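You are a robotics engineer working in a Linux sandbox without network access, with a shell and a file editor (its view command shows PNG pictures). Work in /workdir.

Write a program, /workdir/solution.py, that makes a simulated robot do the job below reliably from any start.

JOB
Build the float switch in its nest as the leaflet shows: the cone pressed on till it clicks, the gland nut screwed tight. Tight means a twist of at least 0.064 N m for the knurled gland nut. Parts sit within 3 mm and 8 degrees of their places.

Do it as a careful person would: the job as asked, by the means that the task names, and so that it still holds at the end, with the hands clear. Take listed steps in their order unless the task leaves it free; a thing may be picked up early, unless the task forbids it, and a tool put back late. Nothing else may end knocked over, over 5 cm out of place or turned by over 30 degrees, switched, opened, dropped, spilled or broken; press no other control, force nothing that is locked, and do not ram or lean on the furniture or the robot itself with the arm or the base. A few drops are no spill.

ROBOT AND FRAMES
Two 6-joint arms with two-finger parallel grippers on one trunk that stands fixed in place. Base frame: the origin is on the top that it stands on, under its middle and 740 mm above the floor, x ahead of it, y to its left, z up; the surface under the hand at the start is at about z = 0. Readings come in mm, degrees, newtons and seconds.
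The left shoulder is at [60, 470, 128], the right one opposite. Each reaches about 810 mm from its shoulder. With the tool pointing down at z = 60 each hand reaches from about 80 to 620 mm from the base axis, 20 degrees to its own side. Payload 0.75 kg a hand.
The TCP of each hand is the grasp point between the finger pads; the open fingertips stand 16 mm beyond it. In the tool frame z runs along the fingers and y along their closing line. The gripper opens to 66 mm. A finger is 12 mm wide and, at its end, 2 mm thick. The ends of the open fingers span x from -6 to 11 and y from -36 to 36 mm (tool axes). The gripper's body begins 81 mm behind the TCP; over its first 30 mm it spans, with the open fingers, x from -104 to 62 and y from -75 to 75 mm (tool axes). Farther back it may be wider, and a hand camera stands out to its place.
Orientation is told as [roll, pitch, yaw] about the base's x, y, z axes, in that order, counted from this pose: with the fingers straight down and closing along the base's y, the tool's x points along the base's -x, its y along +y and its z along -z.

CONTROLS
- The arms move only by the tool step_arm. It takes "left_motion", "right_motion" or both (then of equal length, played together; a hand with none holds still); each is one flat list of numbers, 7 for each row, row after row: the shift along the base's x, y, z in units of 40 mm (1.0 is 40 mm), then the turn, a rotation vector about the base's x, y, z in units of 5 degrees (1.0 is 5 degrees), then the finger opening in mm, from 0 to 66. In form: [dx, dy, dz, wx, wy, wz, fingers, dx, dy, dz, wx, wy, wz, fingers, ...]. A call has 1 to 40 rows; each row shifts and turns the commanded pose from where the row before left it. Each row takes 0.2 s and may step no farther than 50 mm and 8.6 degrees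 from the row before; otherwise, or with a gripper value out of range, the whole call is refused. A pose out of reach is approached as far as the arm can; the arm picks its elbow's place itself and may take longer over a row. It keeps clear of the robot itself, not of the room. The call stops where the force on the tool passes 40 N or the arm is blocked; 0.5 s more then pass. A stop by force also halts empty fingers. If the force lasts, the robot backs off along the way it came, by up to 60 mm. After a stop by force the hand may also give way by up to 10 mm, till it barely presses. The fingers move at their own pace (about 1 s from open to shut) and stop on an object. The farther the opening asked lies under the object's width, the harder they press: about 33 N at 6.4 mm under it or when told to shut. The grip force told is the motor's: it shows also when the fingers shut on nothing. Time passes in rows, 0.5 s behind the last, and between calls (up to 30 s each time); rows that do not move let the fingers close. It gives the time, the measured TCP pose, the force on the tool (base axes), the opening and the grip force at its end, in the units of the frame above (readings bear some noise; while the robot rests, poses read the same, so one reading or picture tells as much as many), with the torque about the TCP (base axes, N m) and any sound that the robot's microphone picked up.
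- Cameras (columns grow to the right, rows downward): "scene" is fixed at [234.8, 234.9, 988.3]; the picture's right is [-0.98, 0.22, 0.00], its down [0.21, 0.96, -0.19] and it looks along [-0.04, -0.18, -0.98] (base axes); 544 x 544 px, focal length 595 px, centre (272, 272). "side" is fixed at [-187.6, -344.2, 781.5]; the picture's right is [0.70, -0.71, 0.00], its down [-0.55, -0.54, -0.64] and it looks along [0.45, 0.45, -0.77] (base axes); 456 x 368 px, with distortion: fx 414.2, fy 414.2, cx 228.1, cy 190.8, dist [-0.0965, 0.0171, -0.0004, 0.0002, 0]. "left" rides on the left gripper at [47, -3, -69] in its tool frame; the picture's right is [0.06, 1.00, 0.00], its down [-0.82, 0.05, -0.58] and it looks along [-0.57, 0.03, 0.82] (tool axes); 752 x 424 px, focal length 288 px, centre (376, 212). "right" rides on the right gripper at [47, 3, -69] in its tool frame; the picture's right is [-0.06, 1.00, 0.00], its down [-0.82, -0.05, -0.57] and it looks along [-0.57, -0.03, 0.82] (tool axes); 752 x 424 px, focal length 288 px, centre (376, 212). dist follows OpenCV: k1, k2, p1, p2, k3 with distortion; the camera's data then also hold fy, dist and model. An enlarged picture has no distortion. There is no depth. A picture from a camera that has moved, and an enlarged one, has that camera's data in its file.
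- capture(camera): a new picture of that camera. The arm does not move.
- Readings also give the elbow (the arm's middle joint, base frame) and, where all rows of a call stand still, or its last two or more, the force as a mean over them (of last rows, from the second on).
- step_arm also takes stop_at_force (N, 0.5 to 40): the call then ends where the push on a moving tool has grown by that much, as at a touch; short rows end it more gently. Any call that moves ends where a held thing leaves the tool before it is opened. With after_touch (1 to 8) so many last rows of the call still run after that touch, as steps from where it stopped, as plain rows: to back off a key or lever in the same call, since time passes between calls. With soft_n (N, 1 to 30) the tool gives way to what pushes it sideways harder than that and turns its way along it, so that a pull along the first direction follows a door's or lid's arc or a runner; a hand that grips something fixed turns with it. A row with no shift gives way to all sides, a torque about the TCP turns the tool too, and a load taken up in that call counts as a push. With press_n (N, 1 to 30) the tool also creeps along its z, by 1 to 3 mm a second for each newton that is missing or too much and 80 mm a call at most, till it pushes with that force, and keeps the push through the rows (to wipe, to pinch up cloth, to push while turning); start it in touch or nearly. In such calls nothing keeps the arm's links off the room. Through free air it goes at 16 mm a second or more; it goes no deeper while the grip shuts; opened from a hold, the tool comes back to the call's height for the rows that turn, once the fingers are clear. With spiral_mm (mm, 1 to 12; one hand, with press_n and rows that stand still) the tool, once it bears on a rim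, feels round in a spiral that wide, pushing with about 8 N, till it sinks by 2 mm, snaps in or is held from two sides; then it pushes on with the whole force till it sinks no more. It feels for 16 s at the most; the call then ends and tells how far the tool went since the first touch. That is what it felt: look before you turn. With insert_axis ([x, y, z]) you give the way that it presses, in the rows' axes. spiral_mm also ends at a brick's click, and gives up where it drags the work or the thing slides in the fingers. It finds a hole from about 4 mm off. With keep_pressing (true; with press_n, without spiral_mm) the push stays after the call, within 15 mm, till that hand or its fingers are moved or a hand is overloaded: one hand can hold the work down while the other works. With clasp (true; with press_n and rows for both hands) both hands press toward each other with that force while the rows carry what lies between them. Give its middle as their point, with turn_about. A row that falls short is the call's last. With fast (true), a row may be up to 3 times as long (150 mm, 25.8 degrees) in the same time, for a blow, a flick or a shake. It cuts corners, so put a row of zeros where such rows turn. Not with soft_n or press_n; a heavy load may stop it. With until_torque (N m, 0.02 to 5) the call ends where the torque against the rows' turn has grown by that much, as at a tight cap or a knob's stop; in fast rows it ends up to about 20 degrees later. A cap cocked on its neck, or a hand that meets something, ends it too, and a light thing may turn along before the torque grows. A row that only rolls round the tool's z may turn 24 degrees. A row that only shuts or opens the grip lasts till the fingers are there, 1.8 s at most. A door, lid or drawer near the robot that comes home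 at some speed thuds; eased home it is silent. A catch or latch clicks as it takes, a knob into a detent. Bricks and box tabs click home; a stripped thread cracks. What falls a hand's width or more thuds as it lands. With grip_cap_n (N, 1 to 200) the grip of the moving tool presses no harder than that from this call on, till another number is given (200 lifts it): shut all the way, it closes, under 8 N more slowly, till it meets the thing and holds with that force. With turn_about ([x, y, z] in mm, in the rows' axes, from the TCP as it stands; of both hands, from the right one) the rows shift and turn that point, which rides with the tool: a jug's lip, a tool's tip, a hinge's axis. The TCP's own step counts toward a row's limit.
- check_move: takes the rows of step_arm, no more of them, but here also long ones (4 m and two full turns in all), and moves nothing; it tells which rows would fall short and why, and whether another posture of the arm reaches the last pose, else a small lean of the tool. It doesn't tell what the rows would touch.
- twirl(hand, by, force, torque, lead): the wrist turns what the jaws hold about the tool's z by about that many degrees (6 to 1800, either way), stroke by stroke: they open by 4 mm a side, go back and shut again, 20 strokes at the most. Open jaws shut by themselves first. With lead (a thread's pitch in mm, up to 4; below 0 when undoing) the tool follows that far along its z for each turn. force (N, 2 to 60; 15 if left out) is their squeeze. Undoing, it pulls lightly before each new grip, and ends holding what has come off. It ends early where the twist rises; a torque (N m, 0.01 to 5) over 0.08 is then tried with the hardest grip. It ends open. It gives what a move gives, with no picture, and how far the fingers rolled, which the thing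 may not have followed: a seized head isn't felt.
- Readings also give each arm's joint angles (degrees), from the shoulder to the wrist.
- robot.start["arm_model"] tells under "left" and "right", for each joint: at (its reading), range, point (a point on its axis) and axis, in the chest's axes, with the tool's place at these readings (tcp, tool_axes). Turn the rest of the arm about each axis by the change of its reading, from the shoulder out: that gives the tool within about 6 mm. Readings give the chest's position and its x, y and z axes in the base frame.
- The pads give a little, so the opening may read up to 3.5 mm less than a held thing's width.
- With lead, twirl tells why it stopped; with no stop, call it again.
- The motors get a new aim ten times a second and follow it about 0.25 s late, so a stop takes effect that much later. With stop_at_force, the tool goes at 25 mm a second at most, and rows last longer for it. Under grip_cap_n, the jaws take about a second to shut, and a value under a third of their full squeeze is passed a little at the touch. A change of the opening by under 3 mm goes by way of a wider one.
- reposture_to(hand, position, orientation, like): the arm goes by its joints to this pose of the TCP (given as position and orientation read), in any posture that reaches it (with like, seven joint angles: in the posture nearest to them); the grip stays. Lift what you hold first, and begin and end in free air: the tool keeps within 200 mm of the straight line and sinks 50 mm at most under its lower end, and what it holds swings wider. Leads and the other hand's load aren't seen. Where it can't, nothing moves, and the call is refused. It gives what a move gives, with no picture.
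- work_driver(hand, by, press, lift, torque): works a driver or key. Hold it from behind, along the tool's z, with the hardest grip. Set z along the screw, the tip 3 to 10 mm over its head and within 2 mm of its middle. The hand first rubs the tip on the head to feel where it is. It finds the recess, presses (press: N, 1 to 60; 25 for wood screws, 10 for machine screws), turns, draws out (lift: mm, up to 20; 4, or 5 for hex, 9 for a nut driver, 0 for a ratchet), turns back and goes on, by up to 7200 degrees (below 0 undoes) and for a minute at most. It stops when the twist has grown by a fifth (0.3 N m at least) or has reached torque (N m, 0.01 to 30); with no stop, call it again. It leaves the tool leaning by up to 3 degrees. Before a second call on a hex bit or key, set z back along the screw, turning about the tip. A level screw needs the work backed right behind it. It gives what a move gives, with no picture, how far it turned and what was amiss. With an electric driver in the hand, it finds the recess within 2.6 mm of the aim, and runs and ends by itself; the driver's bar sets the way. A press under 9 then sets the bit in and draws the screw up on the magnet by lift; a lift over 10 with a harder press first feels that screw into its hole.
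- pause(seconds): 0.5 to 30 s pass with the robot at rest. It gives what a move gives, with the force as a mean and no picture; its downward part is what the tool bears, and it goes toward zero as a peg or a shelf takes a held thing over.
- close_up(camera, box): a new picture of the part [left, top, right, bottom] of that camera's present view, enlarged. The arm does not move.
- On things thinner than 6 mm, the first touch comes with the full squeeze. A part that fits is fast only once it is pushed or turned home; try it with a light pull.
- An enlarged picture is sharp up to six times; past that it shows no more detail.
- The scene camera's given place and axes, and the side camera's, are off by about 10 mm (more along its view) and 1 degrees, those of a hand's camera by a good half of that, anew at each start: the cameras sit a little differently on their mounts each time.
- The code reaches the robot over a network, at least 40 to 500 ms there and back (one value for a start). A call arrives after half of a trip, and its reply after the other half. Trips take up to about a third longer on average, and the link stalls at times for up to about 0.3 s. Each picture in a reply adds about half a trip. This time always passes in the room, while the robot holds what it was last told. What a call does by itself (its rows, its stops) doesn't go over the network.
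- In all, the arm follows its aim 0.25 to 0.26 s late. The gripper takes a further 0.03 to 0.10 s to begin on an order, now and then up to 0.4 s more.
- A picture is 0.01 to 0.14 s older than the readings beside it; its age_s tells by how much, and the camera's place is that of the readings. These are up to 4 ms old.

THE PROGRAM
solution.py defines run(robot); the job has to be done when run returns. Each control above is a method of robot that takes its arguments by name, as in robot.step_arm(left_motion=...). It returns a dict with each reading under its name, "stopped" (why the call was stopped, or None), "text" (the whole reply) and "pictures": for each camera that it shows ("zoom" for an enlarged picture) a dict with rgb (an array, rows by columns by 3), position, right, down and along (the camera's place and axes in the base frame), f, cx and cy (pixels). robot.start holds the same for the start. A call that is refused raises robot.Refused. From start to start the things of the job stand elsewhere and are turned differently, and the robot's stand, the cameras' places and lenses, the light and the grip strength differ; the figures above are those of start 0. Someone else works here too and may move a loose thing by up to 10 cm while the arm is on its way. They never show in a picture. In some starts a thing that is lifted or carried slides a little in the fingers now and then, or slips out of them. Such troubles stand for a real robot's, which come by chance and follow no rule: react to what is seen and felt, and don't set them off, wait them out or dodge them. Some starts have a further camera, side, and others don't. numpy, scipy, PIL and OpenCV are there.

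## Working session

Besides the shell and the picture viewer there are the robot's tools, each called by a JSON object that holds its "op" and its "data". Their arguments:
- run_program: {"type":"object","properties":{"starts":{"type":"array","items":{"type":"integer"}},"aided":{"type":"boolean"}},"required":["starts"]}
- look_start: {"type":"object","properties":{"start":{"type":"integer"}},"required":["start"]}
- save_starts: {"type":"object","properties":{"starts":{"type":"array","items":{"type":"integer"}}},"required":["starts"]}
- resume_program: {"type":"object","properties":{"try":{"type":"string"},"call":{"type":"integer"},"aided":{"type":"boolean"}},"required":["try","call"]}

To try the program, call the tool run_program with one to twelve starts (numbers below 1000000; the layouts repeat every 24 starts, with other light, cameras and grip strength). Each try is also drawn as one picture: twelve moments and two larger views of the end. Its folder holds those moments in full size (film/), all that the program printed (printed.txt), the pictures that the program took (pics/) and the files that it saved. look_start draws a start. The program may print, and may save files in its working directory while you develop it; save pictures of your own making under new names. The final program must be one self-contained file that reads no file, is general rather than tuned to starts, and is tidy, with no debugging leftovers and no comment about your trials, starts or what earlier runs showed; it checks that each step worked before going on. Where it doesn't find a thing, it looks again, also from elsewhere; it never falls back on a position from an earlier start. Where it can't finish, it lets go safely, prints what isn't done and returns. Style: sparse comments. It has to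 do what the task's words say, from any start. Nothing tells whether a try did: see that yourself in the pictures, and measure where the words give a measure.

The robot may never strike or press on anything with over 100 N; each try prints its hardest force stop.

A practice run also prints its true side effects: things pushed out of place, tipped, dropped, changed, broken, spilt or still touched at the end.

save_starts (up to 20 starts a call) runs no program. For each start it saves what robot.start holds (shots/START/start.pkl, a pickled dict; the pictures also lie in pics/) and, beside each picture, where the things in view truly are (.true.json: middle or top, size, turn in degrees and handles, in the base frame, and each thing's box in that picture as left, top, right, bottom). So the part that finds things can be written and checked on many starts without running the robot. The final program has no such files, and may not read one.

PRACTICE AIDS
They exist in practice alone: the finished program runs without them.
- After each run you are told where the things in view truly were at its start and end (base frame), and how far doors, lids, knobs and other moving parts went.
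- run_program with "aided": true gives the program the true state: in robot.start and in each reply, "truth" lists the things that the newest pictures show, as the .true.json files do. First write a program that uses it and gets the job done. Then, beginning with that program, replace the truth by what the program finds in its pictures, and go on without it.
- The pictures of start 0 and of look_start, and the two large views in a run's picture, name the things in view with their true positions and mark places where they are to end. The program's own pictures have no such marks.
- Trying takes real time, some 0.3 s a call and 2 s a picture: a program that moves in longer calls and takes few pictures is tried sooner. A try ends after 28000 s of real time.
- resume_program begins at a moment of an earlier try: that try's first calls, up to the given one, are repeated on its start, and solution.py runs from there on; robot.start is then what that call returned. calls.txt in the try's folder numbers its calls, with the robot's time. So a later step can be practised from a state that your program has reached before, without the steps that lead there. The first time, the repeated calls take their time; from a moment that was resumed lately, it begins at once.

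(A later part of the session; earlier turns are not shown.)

```bash
cd /workdir && cat dev/e_arm.py dev/f_calibrate.py
```

```text
# ---------------------------------------------------------------- moving an arm

class Arm:
    """Drives one arm in true poses: its joints' zero offsets, their play and their softness are made up for."""
    STIFFNESS = np.array([43, 265, 227, 10, 37, 10.4])

    def __init__(self, robot, side):
        self.robot, self.side = robot, side
        self.linkage = Linkage(robot.start["arm_model"][side], np.array(robot.start["chest position"]))
        self.offsets, self.slack, self.strain = np.zeros((3, 6))
        self.opening, self.level = 66.0, 0.0
        self.held, self.hold, self.heard = None, None, False
        self.read(robot.start)
        self.command = Pose(self.told.p, DOWN if norm(unturn(self.told.R @ DOWN)) < 3 * DEG else self.told.R)

    def read_pose(self, told):
        self.told, self.q = told, self.linkage.joints(told)

    def read(self, reply):
        R = Rotation.from_euler("xyz", reply[self.side + "_orientation"], degrees=True).as_matrix() @ DOWN
        self.read_pose(Pose(reply[self.side + "_position"], R))
        self.gap, self.force = reply[self.side + "_finger_gap"], np.array(reply[self.side + "_force"])
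        self.twist, self.squeeze = reply[self.side + "_moment"][2], reply[self.side + "_gripper_force"]
        return reply

    @property
    def pose(self):
        return self.linkage.chain(self.q + self.offsets)[0]

    @property
    def stance(self):
        return self.linkage.stance(self.pose)

    @property
    def lag(self):
        return wrap(self.linkage.joints(self.command) - self.q)

    def play(self, q):
        radius = self.linkage.upper * math.cos(q[1]) + self.linkage.fore * math.cos(q[1] - q[2])
        return np.array([0.11, radius / 440, np.interp(radius, (440, 560), (0.33, 0.1)), 0.1, 0.15, 0.1]) * DEG

    def rows_to(self, orders):
        """The rows that lead the joints' commands through orders, each with the command that it leaves."""
        rows, last = [], self.command
        for order in orders:
            aim = self.linkage.chain(order)[0]
            step = last.to(aim)
            rolls = norm(step[:3]) < 0.3 and norm(np.cross(step[3:], aim.R[:, 2])) < 0.1 * DEG
            count = math.ceil(max(norm(step[:3]) / 48, norm(step[3:]) / (22 if rolls else 8.4) / DEG, 1e-6))
            rows += [[*step[:3] / 40 / count, *step[3:] / (5 * DEG) / count, self.opening]] * count
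            last = aim
        return rows

    def send(self, rows, **options):
        for k in range(0, len(rows), 40):
            sag = self.lag - self.slack - self.strain
            motion = [float(v) for row in rows[k:k + 40] for v in row]
            reply = self.read(self.robot.step_arm(**{self.side + "_motion": motion}, **options))
            self.heard |= "snap" in reply["text"] or "click" in reply["text"]
            line = [self.command]
            for row in rows[k:k + 40]:
                step = np.array(row[:6]) * np.repeat([40, 5 * DEG], 3)
                line += [line[-1].moved(step * (n + 1) / 8) for n in range(8)] if reply["stopped"] else [line[-1].moved(step)]
            if not reply["stopped"]:
                self.command = line[-1]
                continue
            # A stop leaves the command where the tool is, or on the rows' line as far along as the tool got.
            nearest = min(line, key=lambda pose: norm(pose.to(self.told) * np.repeat([1, 100], 3)))
            self.command = nearest if "row's line" in reply["text"] else self.told
            self.slack, self.strain = self.lag - sag, np.zeros(6)
            return False
        return True

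    def still(self, count):
        return [[0] * 6 + [self.opening]] * count

    def steer(self, goals, **options):
        """Moves the joints through goals, given as their readings."""
        orders, q, sag = [], self.q, self.lag - self.slack
        for goal in goals:
            goal = q + wrap(goal - q)
            self.slack = np.where(np.abs(goal - q) > 0.02 * DEG, np.sign(goal - q) * self.play(goal), self.slack)
            orders.append(goal + sag + self.slack)
            q = goal
        return self.send(self.rows_to(orders) + self.still(1), **options)

    def glide(self, poses, **options):
        return self.steer([self.linkage.joints(pose) - self.offsets for pose in poses], **options)

    def straight(self, goal, pace=10.0, **options):
        """Moves in a line, by pace mm a row at most."""
        start = self.pose
        step = start.to(goal)
        count = math.ceil(max(norm(step[:3]) / pace, norm(step[3:]) / (6 * DEG), 1e-6))
        return self.glide([start.moved(step * (k + 1) / count) for k in range(count)], **options)

    def jacobian(self):
        tool, axes, places = self.linkage.chain(self.q + self.offsets)
        return np.hstack([np.cross(axes, tool.p - places), axes]).T

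    def nudge(self, shift, pace=10.0, joints=(0, 1, 2)):
        """Shifts the tool a little while the wrist, which moves in jerks, keeps still."""
        change, rows = np.zeros(6), slice(len(joints))
        change[list(joints)] = np.linalg.solve(self.jacobian()[rows][:, joints], shift[rows])
        count = math.ceil(norm(shift) / pace + 1e-6)
        return self.steer([self.q + change * (k + 1) / count for k in range(count)])

    def path(self, corners, goal):
        """Poses a row apart along corner stances, slow at each corner, from the present pose to goal."""
        stances = []
        for a, b in zip(corners, corners[1:]):
            d = np.abs(b - a)
            twist = math.hypot(b[0] + b[3] - a[0] - a[3], 2 * d[4])
            span = max(math.hypot(d[0] * max(a[1], b[1]), *d[1:3]) / 34, twist / (7.5 * DEG))
            count = math.ceil(span + 2.5)
            speeds = np.minimum(np.minimum(np.arange(count), np.arange(count)[::-1]) + 0.7, 3)
            stances += list(a + np.outer(np.cumsum(speeds) / speeds.sum(), b - a))
        first, final = self.linkage.pose(corners[0]).to(self.pose), self.linkage.pose(corners[-1]).to(goal)
        shares = (np.arange(len(stances)) + 1) / len(stances)
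        return [self.linkage.pose(s).moved((1 - t) * first + t * final) for s, t in zip(stances, shares)]

    def settle(self, goal, tolerance, at=(0, 0, 0), slop=1.5):
        """Closes in on goal with the point at (in the tool's frame). It may end too low by slop."""
        gain, before = 1.0, np.zeros(3)
        for attempt in range(9):
            miss, twist = goal(at) - self.pose(at), norm(self.pose.to(goal)[3:])
            level = -1.0 < miss[2] < slop
            if miss @ before < -0.5 * (before @ before):
                gain = max(0.7 * gain, 0.4)
            if norm(miss) * gain > 6 or twist > (1.0 + 0.2 * attempt) * DEG:
                self.straight(goal)
            elif norm(miss[:2]) > tolerance or not level:
                self.nudge(gain * miss, joints=(0, 2) if level else (0, 1, 2))
            else:
                return
            before = miss
        if norm(goal(at) - self.pose(at)) > 5:
            raise Failed(f"the {self.side} hand doesn't get to its place")

    def lower(self, spot, at):
        """Eases the point at (in the tool's frame) down to a spot, as far as it goes."""
        for _ in range(4):
            self.nudge(spot - self.pose(at), 1.5)
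            miss = spot - self.pose(at)
            if norm(miss[:2]) < 1.0 and miss[2] > -0.8:
                return

    def bear(self, force):
        """Sets the downward push (N) of a tool that rests on something, and takes the twist off its wrist."""
        J, play = self.jacobian(), self.play(self.q)
        strain, slack = J[2] * -force / 1000 / self.STIFFNESS, np.clip(self.slack, -play, play)
        slack[1:3] = (np.sign(strain) * play)[1:3]
        sunk = self.level - self.pose.p[2] if self.strain.any() else 0
        change = strain + slack - self.strain - self.slack - np.linalg.solve(J, np.eye(6)[2] * sunk)
        change[5] = -self.lag[5]
        self.strain, self.slack, self.level = strain, slack, self.pose.p[2]
        return self.shift(change, math.ceil(norm(J[:3] @ change) / 5 + 1e-6))

    def roll(self, angle, pace=21 * DEG, **options):
        return self.shift(np.eye(6)[5] * angle, math.ceil(abs(angle) / pace), **options)

    def shift(self, change, count, **options):
        """Changes the joints' commands in count rows."""
        order = self.q + self.lag
        return self.send(self.rows_to([order + change * (k + 1) / count for k in range(count)]) + self.still(1), **options)

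    def set_fingers(self, opening):
        self.opening = opening
        self.send(self.still(2))
# ---------------------------------------------------------------- self-calibration

class Calibration:
    """Fits the cameras' places, the joints' zero offsets and the things' places to all sightings so far."""
    FLOOR = {"scene": (0.7, 0.7, 3, 0.01, 0.01, 0.005), "hand": (0.6, 0.6, 0.8, 0.005, 0.005, 0.005),
             "fingers": (0.2, 0.2, 0.4, 0.004, 0.004, 0.004)}

    def __init__(self, arms, pictures):
        self.arms = {arm.side: arm for arm in arms}
        self.told = {"scene": View.told_camera(pictures["scene"])}
        self.values, self.spreads, self.slots, self.sightings = np.zeros(0), np.zeros(0), {}, []
        self.add("scene", np.zeros(6), [10, 10, 15] + [1.0 * DEG] * 3)
        for arm in arms:
            self.told[arm.side] = arm.told.inv() @ View.told_camera(pictures[arm.side])
            self.add(arm.side, np.zeros(6), [5] * 3 + [0.6 * DEG] * 3)
            self.add((arm.side, "joints"), np.zeros(6), [2.0 * DEG] * 6)

    def add(self, key, values, spreads):
        self.slots[key] = slice(len(self.values), len(self.values) + len(values))
        self.values, self.spreads = np.r_[self.values, values], np.r_[self.spreads, spreads]
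        self.covariance = np.diag(self.spreads ** 2)

    def mount(self, eye):
        return self.told[eye].moved(self.values[self.slots[eye]])

    def camera(self, eye):
        return self.mount(eye) if eye == "scene" else self.arms[eye].pose @ self.mount(eye)

    def place(self, key):
        if key not in self.slots:
            return Pose()
        x, y, yaw = self.values[self.slots[key]]
        return upright((x, y, 0), yaw)

    def linearise(self, eye, q, key, relative):
        """A sighting's misfit, and how that changes with the values."""
        J = np.zeros((6, len(self.values)))
        tool = Pose()
        if q is not None:
            tool, axes, places = self.arms[eye].linkage.chain(q + self.values[self.slots[eye, "joints"]])
        camera = tool @ self.mount(eye)
        seen = camera @ relative
        J[:, self.slots[eye]] = np.block([[tool.R, np.cross(tool.R.T, seen.p - camera.p).T], [np.zeros((3, 3)), tool.R]])
        if q is not None:
            J[:, self.slots[eye, "joints"]] = np.hstack([np.cross(axes, seen.p - places), axes]).T
        place = self.place(key)
        if key in self.slots:
            J[[0, 1, 5], self.slots[key]] = -np.eye(3)
        if key not in ("nest", "fingers"):
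            place, J[5] = upright(place.p, seen.yaw), 0
        return place.to(seen), J

    def doubt(self, eye, key):
        """How far from its place (3 shifts, 3 turns) a thing may show in a camera."""
        q = None if eye == "scene" else self.arms[eye].q
        _, J = self.linearise(eye, q, key, self.camera(eye).inv() @ self.place(key))
        return np.sqrt(np.diag(J @ self.covariance @ J.T) + np.square(self.FLOOR["hand"]))

    def note(self, eye, key, camera, found):
        """Adds a sighting. That of the fingers is made in the tool's frame."""
        kind = "scene" if eye == "scene" else "fingers" if key == "fingers" else "hand"
        if key not in self.slots and key not in ("fingers", "mast"):
            self.add(key, [*found.pose.p[:2], found.pose.yaw], [np.inf] * 3)
        noise = np.linalg.inv(found.information + np.diag([1e-4] * 3 + [1.0] * 3)) + np.diag(np.square(self.FLOOR[kind]))
        q = self.arms[eye].q if kind == "hand" else None
        self.sightings.append((eye, q, key, camera.inv() @ found.pose, np.linalg.inv(noise)))
        for step in range(5):
            H, pull = np.diag(self.spreads ** -2.0 + 1e-9), -self.values / self.spreads ** 2
            for k, (*sighting, weight) in enumerate(self.sightings):
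                misfit, J = self.linearise(*sighting)
                if step or k + 1 < len(self.sightings):
                    weight = weight / (1 + misfit @ weight @ misfit / 20)
                H += J.T @ weight @ J
                pull -= J.T @ weight @ misfit
            self.covariance = np.linalg.inv(H)
            self.values = self.values + self.covariance @ pull
        for side, arm in self.arms.items():
            arm.offsets = self.values[self.slots[side, "joints"]]
```

```bash
cd /workdir && cat dev/g_bench.py; cat dev/z_debug.py; cat dev/lg.sh; cat dev/ed.py
```

```text
# ---------------------------------------------------------------- the bench: looking at it and moving over it

def cube(middle, half):
    return middle + half * np.array([(x, y, z) for x in (-1, 1) for y in (-1, 1) for z in (-1, 1)], float)


class Bench:
    PARKINGS = (0, 35, -35, 60)

    def __init__(self, robot):
        self.robot = robot
        self.arms = {side: Arm(robot, side) for side in ("left", "right")}
        self.pictures = robot.start["pictures"]
        self.calibration = Calibration(self.arms.values(), self.pictures)
        self.gains, self.loose, self.built = {}, {}, {}
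        self.fixed = [(0, 0, 50, 45), (0, 0, 45, 60), (0, 0, 35, 100)]
        for arm in self.arms.values():
            x, y, _ = arm.linkage.shoulder
            self.fixed += [(x, y, 108, 25), (x, y, 80, 170), (x - 120, y, 85, 85)]
        self.overview = self.pictures["scene"]
        self.leaflet = None

    # -- what stands where

    def place(self, name):
        if name in self.built:
            return self.calibration.place("nest") @ self.built[name]
        return self.calibration.place(self.loose.get(name, name))

    def missing(self, name):
        return name not in {*self.loose, *self.built, *(arm.held for arm in self.arms.values())}

    def posts(self, without=()):
        posts = []
        for name in {*self.loose, *self.built} - {*without}:
            x, y, z = self.place(name).p
            sizes = {"nest": [(74, 10), (37, 20)], "rest": [(31, 14)]}.get(name) or [PARTS[name][1:3]]
            posts += [(x, y, radius, z + height) for radius, height in sizes]
        return posts

    def hand_balls(self, arm, gap=None, load=None):
        balls = hand_balls(arm.opening if gap is None else gap)
        name, hold = load or (arm.held, arm.hold)
        if name:
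            part = PARTS[name]
            size = min(part.radius, part.height / 2 + 2, 15)
            ring = [(part.radius - size) * np.array([math.cos(a), math.sin(a)]) for a in np.arange(8) * math.pi / 4]
            centres = hold([(*xy, z) for xy in ring for z in (size - 2, part.height / 2)])
            balls = np.vstack([balls, np.column_stack([centres, np.full(len(centres), size)])])
        return balls

    def arm_balls(self, arm):
        return arm.linkage.balls(arm.stance[None], self.hand_balls(arm))[0][0]

    def other(self, arm):
        return self.arms["left" if arm.side == "right" else "right"]

    def room(self, arm, gap=None, load=None, without=(), alone=False):
        other = np.zeros((0, 4)) if alone else self.arm_balls(self.other(arm))
        return Room(arm.linkage, self.hand_balls(arm, gap, load), self.fixed, self.posts(without), self.leaflet, other)

    # -- moving

    def travel(self, arm, goal, without=(), comfort=50):
        room = self.room(arm, without=without)
        start, end = arm.stance, arm.linkage.stance(goal)
        corners, clear = room.route(start, end, comfort)
        if clear < min(4, room.clearance([start, end]).min() - 3):
            raise Failed(f"there is no clear way for the {arm.side} arm")
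        if not arm.glide(arm.path(corners, goal)):
            raise Failed(f"the {arm.side} arm was stopped on its way")

    def park(self, arm, inward=0):
        """Folds an arm up beside the bench, out of the cameras' and the other arm's way."""
        bearing = -math.copysign(DEG, arm.linkage.shoulder[1]) * inward
        stances = np.array([(bearing + b * DEG, radius, z, roll * DEG, 0) for b in (0, -15, 15, -30, 30)
                            for radius, z in ((250, 280), (250, 340)) for roll in (0, -90, 90)])
        merit = np.minimum(self.room(arm, alone=True).clearance(stances), 70) - 0.5 * np.arange(len(stances))
        goal = arm.linkage.pose(stances[np.argmax(merit)])
        if norm(goal.p - arm.pose.p) > 30:
            self.travel(arm, goal, comfort=70)

    # -- looking

    def view_of(self, eye, picture):
        view = View(picture, self.calibration.camera(eye), self.gains.get(eye))
        self.gains[eye] = view.gain
        return view

    def view(self, eye, around=None):
        """A new picture; enlarged round some points, if they are given."""
        if around is not None:
            whole = self.view_of(eye, self.pictures[eye])
            uv = np.clip(whole.project(around), 0, whole.size)
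            share = max(*np.ptp(uv, axis=0) / whole.size, 0.2 if eye == "scene" else 0.36)
        if around is None or share > 0.85:
            reply = self.robot.capture(camera=eye)
            picture = self.pictures[eye] = reply["pictures"][eye]
            self.gains.pop(eye, None)
        else:
            half = whole.size * share / 2
            middle = np.clip((uv.min(0) + uv.max(0)) / 2, half, whole.size - half)
            reply = self.robot.close_up(camera=eye, box=[int(v) for v in (*middle - half, *middle + half)])
            picture = reply["pictures"]["zoom"]
        if eye in self.arms:
            self.arms[eye].read_pose(View.told_camera(picture) @ self.calibration.told[eye].inv())
        return self.view_of(eye, picture)

    def hiders(self, eye, name, near):
        """The known things that may stand between a camera and the named thing."""
        things = [(SHAPES[n], self.place(n)) for n in {*self.loose, *self.built, "mast"} - {name, "rest"}
                  if norm(self.place(n).p - near) < 130]
        if eye in self.arms:
            arm = self.arms[eye]
            things.append((fingers(arm.gap), arm.pose))
            if arm.held and arm.held != name:
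                things.append((SHAPES[arm.held], arm.pose @ arm.hold))
        return things

    def blind(self, eye, view):
        """Marks where a picture shows the robot or the leaflet."""
        mask = np.zeros(view.image.shape[:2], np.uint8)
        foot, axis, radius = POLE
        balls = [(*foot + axis * t, radius) for t in range(-60, 600, 12)]
        balls += [(x, y, z, 0.9 * r) for x, y, r, h in self.fixed for z in (h / 4, h * 0.6)]
        balls += [ball for arm in self.arms.values() if arm.side != eye for ball in self.arm_balls(arm) + [0, 0, 0, 12]]
        for *centre, radius in balls:
            if view.camera.inv()(centre)[2] > radius:
                cv2.circle(mask, [int(v) for v in view.project(centre)], int(radius * view.scale(centre)), 1, -1)
        corners = [self.leaflet(leaflet_face(np.linspace(-214, 214, 12), np.linspace(-8, 310, 12)))]
        corners.append(self.leaflet(LEAFLET.corners))
        outlines = [np.vstack(corners)]
        if eye in self.arms:
            outlines += [self.arms[eye].pose(solid.corners) for solid in fingers(self.arms[eye].gap)]
        for points in outlines:
            points = points[view.camera.inv()(points)[:, 2] > 5]
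            if len(points) > 2:
                cv2.fillConvexPoly(mask, cv2.convexHull(view.project(points).astype(np.int32)), 1)
        return mask

    def identify(self, eye, view, name, guess, doubt, least=0.15):
        """Fits a thing near a guess; gives nothing unless it shows clearly."""
        hiders = self.hiders(eye, name, guess.p)
        pose, score = locate(view, SHAPES[name], guess, min(2.5 * doubt[:2].max() + 6, 70), hiders)
        if score < 0.25:
            return None
        spread = np.r_[2 + doubt[2] / 2, 2 + doubt[2] / 2, doubt[2:] + [0.3, 0.003, 0.003, 0]]
        yaws = [0]
        if name in ("nest", "carrier", "rest"):
            spread[5] = max(spread[5], 0.03) if doubt[5] < 0.2 else 0.15
            yaws = [0] if doubt[5] < 0.2 else np.arange(0, math.pi, math.pi / 8)
        found = max((fit(view, SHAPES[name], pose.moved(np.r_[np.zeros(5), yaw]), spread, hiders, 80) for yaw in yaws),
                    key=lambda f: f.support)
        return found if found.support * score > least and found.count >= 20 else None

    def enter(self, eye, name, camera, found, anew):
        if anew:
            self.loose[name] = name if name == "nest" else (name, len(self.calibration.sightings))
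        self.calibration.note(eye, self.loose[name], camera, found)

    def sight(self, eye, name, margin):
        """Looks at a loose thing where it is thought to be, learns from that, and gives its pose as seen."""
        if name in self.built:
            nest = self.sight(eye, "nest", 3)
            return nest and upright(nest.p, nest.yaw) @ self.built[name]
        guess, doubt = self.place(name), self.calibration.doubt(eye, self.loose[name])
        size = (75, 75, 12) if name == "nest" else (PARTS[name].radius,) * 2 + (PARTS[name].height / 2,)
        view = self.view(eye, cube(guess.p + UP * size[2], np.array(size) + margin + 2 * doubt[:3]))
        least = {"nest": 0.25, "nut": 0.11, "ball": 0.11}.get(name, 0.15)
        found = self.identify(eye, view, name, guess, doubt + [margin / 3, margin / 3, 0, 0, 0, 0], least)
        if found:
            moved = name != "nest" and norm((found.pose.p - guess.p)[:2] / doubt[:2]) > 5
            self.enter(eye, name, view.camera, found, moved)
            return self.calibration.camera(eye) @ view.camera.inv() @ found.pose

    def sight_fingers(self, arm, picture=None):
        if picture is None:
            view = self.view(arm.side, arm.pose(cube(np.array([2, 0, 0]), np.array([12, arm.gap / 2 + 8, 18]))))
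        else:
            view = self.view_of(arm.side, picture)
        view.camera = self.calibration.mount(arm.side)
        slot = self.calibration.slots[arm.side]
        spread = np.sqrt(np.diag(self.calibration.covariance)[slot]) + np.array([0.5] * 3 + [0.002] * 3)
        found = fit(view, fingers(arm.gap), Pose(), spread, tries=200)
        if found.support > 0.45:
            self.calibration.note(arm.side, "fingers", view.camera, found)
        return found.support > 0.45

    def sight_mast(self):
        doubt = self.calibration.doubt("scene", "mast")
        view = self.view("scene", cube(UP * 20, 70 + 1.5 * doubt[0]))
        top = [([Lathe("black", [(0, 46), (44, 46), (36, 100), (0, 100)])], Pose())]
        guesses = [Pose((x, y, 0)) for x in np.arange(-2, 3) * doubt[0] for y in np.arange(-2, 3) * doubt[1]]
        found = max((fit(view, SHAPES["mast"], guess, [8, 8, 3, 0.01, 0.01, 0.01], [(s, guess) for s, _ in top])
                     for guess in guesses), key=lambda f: f.support)
        if found.support > 0.35:
            self.calibration.note("scene", "mast", view.camera, found)

    def sight_leaflet(self):
        self.leaflet, score = find_leaflet(self.view_of("scene", self.overview))
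        if score < 0.3:
            self.leaflet = Pose((0, 0, -1000))

    def sight_nest_floor(self, eye):
        """The ball shows bright on the nest's dark floor, if it lies there."""
        nest = self.place("nest")
        view = self.view(eye, cube(nest.p + UP * 15, 40))
        grid = np.stack(np.meshgrid(*[np.arange(-48, 49) / 2] * 2, [21.5]), -1)[:, :, 0]
        light = view.sample(view.project(nest(grid)))[..., 1]
        radius = np.hypot(grid[..., 0], grid[..., 1])
        bright = ramp(light / np.median(light[radius < 24]), 1.3, 1.8) * (radius < 24)
        disc = (radius[33:-33, 33:-33] < 7.5).astype(float)
        score = cv2.filter2D(bright.astype(float), -1, disc / disc.sum()) * (radius < 16)
        if score.max() > 0.3:
            self.built["ball"] = Pose(grid[score > 0.93 * score.max()].mean(0) * [1, 1, 0] + UP * 8)

    def search(self, eye):
        """Looks for the missing things in one wide picture, and makes sure of each in an enlarged one."""
        view = self.view(eye)
        if eye == "scene":
            self.overview = self.pictures[eye]
        blind = self.blind(eye, view)
        for name in BLOBS:
            if name == "ball" and self.missing(name) and "nest" in self.loose and not self.built:
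                self.sight_nest_floor(eye)
            if not self.missing(name):
                continue
            taken = np.array(self.posts()).reshape(-1, 4) * [1, 1, 0.7, 1]
            view.camera = self.calibration.camera(eye)
            looks = 0
            for spot, _ in blobs(view, *BLOBS[name], blind):
                if (np.hypot(*(taken[:, :2] - spot[:2]).T) < taken[:, 2]).any():
                    continue
                close = self.view(eye, cube(spot + UP * BLOBS[name][1], 1.2 * BLOBS[name][3] + 20))
                doubt = np.array([3, 3, 3, 0.01, 0.01, 1.0]) * ([1] * 6 if eye == "scene" else [2.5, 2.5, 2, 3, 3, 1])
                rivals = ("cup", "cone") if name in ("cup", "cone") else (name,)
                fits = [(self.identify(eye, close, n, Pose(spot), doubt), n) for n in rivals]
                found, seen = max(fits, key=lambda f: f[0].support if f[0] else 0)
                if found and self.missing(seen):
                    self.enter(eye, seen, close.camera, found, True)
                taken, looks = np.vstack([taken, [*spot[:2], 12, 0]]), looks + 1
                if not self.missing(name) or looks == 4:
                    break

    def lookouts(self):
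        """Names cameras to search with: the one above, with the arms out of its way, then the hands' over the bench."""
        for inward in self.PARKINGS:
            for arm in sorted(self.arms.values(), key=lambda a: self.room(a).clearance(a.stance)[0]):
                self.park(arm, inward)
            yield "scene"
        for arm in self.arms.values():
            self.park(self.other(arm))
            for bearing, radius in ((25, 330), (55, 250), (55, 420), (85, 400), (85, 250), (115, 380)):
                bearing = -math.copysign(bearing * DEG, arm.linkage.shoulder[1])
                stances = np.array([(bearing, radius, z, roll * DEG, 0) for z in (230, 300) for roll in (0, -60, 60)])
                clear = self.room(arm).clearance(stances)
                if clear.max() > 40:
                    self.travel(arm, arm.linkage.pose(stances[np.argmax(clear > 40)]), comfort=70)
                    yield arm.side

    def survey(self, names):
        for eye in self.lookouts():
            self.search(eye)
            if not any(map(self.missing, names)):
                return

    def free_spots(self, radius):
        """Places where the mat lies bare, those near the nest first."""
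        view = self.view_of("scene", self.overview)
        spots = np.stack(np.meshgrid(np.arange(-100, 450, 25), np.arange(-400, 401, 25), [0.0]), -1).reshape(-1, 3)
        uv = view.project(spots[:, None] + radius * np.array([(x, y, 0) for x in (-1, 0, 1) for y in (-1, 0, 1)]))
        bare = ((likeness("mat", view.sample(uv)) > 0.5) & view.within(uv)).all(1)
        apart = post_distance(np.column_stack([spots, spots[:, 2]]), self.posts() + self.fixed) > radius + 10
        return sorted(spots[bare & apart], key=lambda spot: norm(spot - self.place("nest").p))
import pickle, time, os, traceback, builtins
np.set_printoptions(precision=2, suppress=True, linewidth=200)
_out = open('log.txt', 'w', buffering=1)
def _p(*a): builtins.print(*a, file=_out)
_fit, _locate, _n, _calls, _clock = fit, locate, [0], [0], [0]
def _name(solids): return next((k for k, v in SHAPES.items() if v is solids), 'fingers')
_last = {}
def _flush():
    if _last:
        view = _last['view']; im = np.clip(view.image[:, :, ::-1], 0, 255).astype(np.uint8).copy(); y = 14
        keep = view.camera
        for k, (solids, r, hiders, sc, cam) in _last['fits'].items():
            view.camera = cam
            for u in visible_edges(view, solids, r.pose, hiders, 6.0)[1]:
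                x0, y0 = int(round(u[0])), int(round(u[1])); im[y0:y0 + 1, x0:x0 + 1] = (0, 255, 255) if r.support > .3 else (255, 0, 255)
            t = f"{k} sup {r.support:.2f} n {r.count} loc {sc:.2f}"
            cv2.putText(im, t, (4, y), 0, .55, (255, 255, 255), 1); y += 17
            _p(f"   [{_last['n']}] {t} at {r.pose.p} tilt {r.pose.R[:2, 2] / DEG} yaw {r.pose.yaw / DEG:.0f}")
        view.camera = keep
        cv2.putText(im, str(_last['n']), (im.shape[1] - 50, 20), 0, .7, (0, 255, 255), 2)
        cv2.imwrite(f"v{_last['n']:03d}.jpg", im, [1, 88]); _last.clear()
def _enter(view):
    if _last.get('view') is not view:
        _flush(); _n[0] += 1; _last.update(view=view, fits={}, n=_n[0], sc={})
def locate(view, solids, guess, reach, hiders=()):
    _enter(view); p, s = _locate(view, solids, guess, reach, hiders); k = _name(solids); _last['sc'][k] = s
    _last['fits'].setdefault(k, (solids, Fit(p), hiders, s, view.camera)); return p, s
def fit(view, solids, guess, spread, hiders=(), tries=40):
    _enter(view); r = _fit(view, solids, guess, spread, hiders, tries); k = _name(solids)
    if k not in _last['fits'] or r.support >= _last['fits'][k][1].support: _last['fits'][k] = (solids, r, hiders, _last['sc'].get(k, 0), view.camera)
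    return r
def log(*a): _flush(); _p(*a)
def print(*a): log('!!', *a); builtins.print(*a)
class _Robot:
    Refused = None
    def __init__(s, robot): s.r = robot; s.start = robot.start; s.Refused = robot.Refused
    def __getstate__(s): return {}
    def __getattr__(s, k):
        if k.startswith('__') or k == 'r': raise AttributeError(k)
        def call(**o):
            r = getattr(s.r, k)(**o); _calls[0] += 1; _clock[0] = r.get('clock', _clock[0]); s.last = r
            extra = [l for l in r['text'].split('\n') if l and not l.startswith(('left_', 'right_', 'chest', 'clock', 'left joints allow', 'right joints allow'))]
            if k == 'step_arm' and (r['stopped'] or extra): log('   >>', _calls[0], extra)
            if k == 'step_arm' and r.get('truth'):
                _p('       T', *[f"{t['name'].split()[-1]} z{t['centre'][2]:.1f} y{t.get('yaw', 0):.1f} t{t.get('tilt', 0):.1f}" for t in r['truth'] if t['name'].split()[-1] in ('cup', 'cone', 'nut', 'carrier')])
            return r
        return call
def _fmt(v):
    if isinstance(v, Arm): return v.side
    if isinstance(v, Pose): return f'{v.p}'
    if isinstance(v, (tuple, list)): return '(' + ', '.join(map(_fmt, v)) + ')'
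    if isinstance(v, (float, np.floating)): return f'{v:.2f}'
    return str(v) if isinstance(v, (str, int, bool, np.bool_, type(None), np.ndarray)) else '.'
def _trace(cls, name, after=None, before=None):
    if not hasattr(cls, name): return
    f = getattr(cls, name)
    def g(self, *a, **k):
        if before: before(self, *a)
        c0 = _calls[0]
        try: r = f(self, *a, **k)
        except Failed as e: log(f'{name}{_fmt(a)} FAILED {e} #{_calls[0]} t{_clock[0]:.0f}'); raise
        log(f'{name}{_fmt(a)} -> {_fmt(r)}', after(self, r, *a) if after else '', f'#{_calls[0]}(+{_calls[0] - c0}) t{_clock[0]:.0f}'); return r
    g.__name__ = name; setattr(cls, name, g)
_U = np.array([1, 1, 1, DEG, DEG, DEG])
import sys, types
_mod = sys.modules['sol'] = types.ModuleType('sol')
for _k, _v in list(globals().items()):
    if isinstance(_v, type) and _v.__module__ == __name__: _v.__module__ = 'sol'; setattr(_mod, _k, _v)
def _save(job, *a):
    log('==', _fmt(a), f'#{_calls[0]} t{_clock[0]:.0f}')
    try: pickle.dump((job, _calls[0], _n[0]), open(f'state_{_calls[0]}.pkl', 'wb'))
    except Exception as e: log('no state', e)
def _hold(j, r, arm, *a): return f'gap {arm.gap} F {arm.force} foot {(arm.pose @ arm.hold).p} tilt {(arm.pose @ arm.hold).R[:2, 2] / DEG}' if arm.hold else ''
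for _m in ('choose', 'practise', 'set_down', 'inspect', 'back_off', 'landmark'): _trace(Job, _m)
_trace(Job, 'turn_nut', lambda j, r, *a: f'turned {j.turned / DEG:.0f}')
_trace(Job, 'pick', lambda j, r, *a: f'gap {j.arm.gap} offsets {j.arm.offsets / DEG}')
for _m in ('line_up', 'insert'): _trace(Job, _m, _hold)
_trace(Job, 'add', before=_save); _trace(Job, 'fit_in', before=_save); _trace(Job, 'tighten', before=_save)
_trace(Arm, 'set_fingers', lambda arm, r, *a: f'gap {arm.gap} sq {arm.squeeze} F {arm.force} z {arm.pose.p[2]:.1f}')
_trace(Bench, 'survey', lambda b, r, *a: {k: b.place(k).p.round().tolist() for k in {**b.loose, **b.built}})
_trace(Bench, 'travel', lambda b, r, arm, goal, *a: f'miss {arm.pose.to(goal) / _U} stance {arm.stance / [DEG, 1, 1, DEG, DEG]}')
_trace(Arm, 'settle', lambda arm, r, goal, tol, at=(0, 0, 0), *a: f'miss {goal(at) - arm.pose(at)} {arm.pose.to(goal)[3:] / DEG}')
_trace(Arm, 'bear', lambda arm, r, *a: f'z {arm.pose.p[2]:.1f} F {arm.force} Mz {arm.twist} q6 {arm.q[5] / DEG:.0f} lag {arm.lag / DEG}')
_trace(Arm, 'roll', lambda arm, r, *a: f'z {arm.pose.p[2]:.1f} F {arm.force} Mz {arm.twist} q6 {arm.q[5] / DEG:.1f}')
_steps, _steer = [], Arm.steer
def steer(self, goals, **o):
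    before = self.q, self.slack.copy(), self.lag
    r = _steer(self, goals, **o); _steps.append((self.side, len(goals), *before, goals[-1], self.q, self.slack.copy(), self.lag, self.twist)); return r
Arm.steer = steer
_send = Arm.send
def send(self, rows, **o):
    r = _send(self, rows, **o)
    if len(rows) == 1 and self.strain.any(): _p(f'     twist {self.twist} lag6 {self.lag[5] / DEG:.2f}')
    return r
Arm.send = send
_run = run
RESUME = None
def run(robot):
    try:
        if RESUME:
            job, _calls[0], _n[0] = pickle.load(open(RESUME, 'rb')); r = _Robot(robot); job.bench.robot = r
            for arm in job.bench.arms.values(): arm.robot = r
            if job.arm.held: name = job.arm.held; job.fit_in(job.arm); job.done.append(name); job.steps.pop(0)
            job.run()
        else: _run(_Robot(robot))
    except Exception: log(traceback.format_exc()); builtins.print(traceback.format_exc()[-600:])
    finally: _flush(); pickle.dump(_steps, open('steps.pkl', 'wb'))
#!/bin/bash
# lg.sh RUN : condensed log
cut -c1-200 /workdir/runs/$1/log.txt | grep -v "^settle\|^landmark\|^   \[\|^travel\|^set_fingers\|^bear\|twist\|^add\|^turn_nut\|^line_up\|^fit_in(.*None\|^pick.*True\|^inspect.*True\|^== (left\|^== (right"
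def sub(p,a,b):
    p='/workdir/dev/'+p; s=open(p).read(); assert s.count(a)==1,(p,a,s.count(a)); open(p,'w').write(s.replace(a,b))
def cut(p,a,b,new):
    p='/workdir/dev/'+p; s=open(p).read(); i=s.index(a); j=s.index(b,i) if b else len(s); open(p,'w').write(s[:i]+new+s[j:])
```

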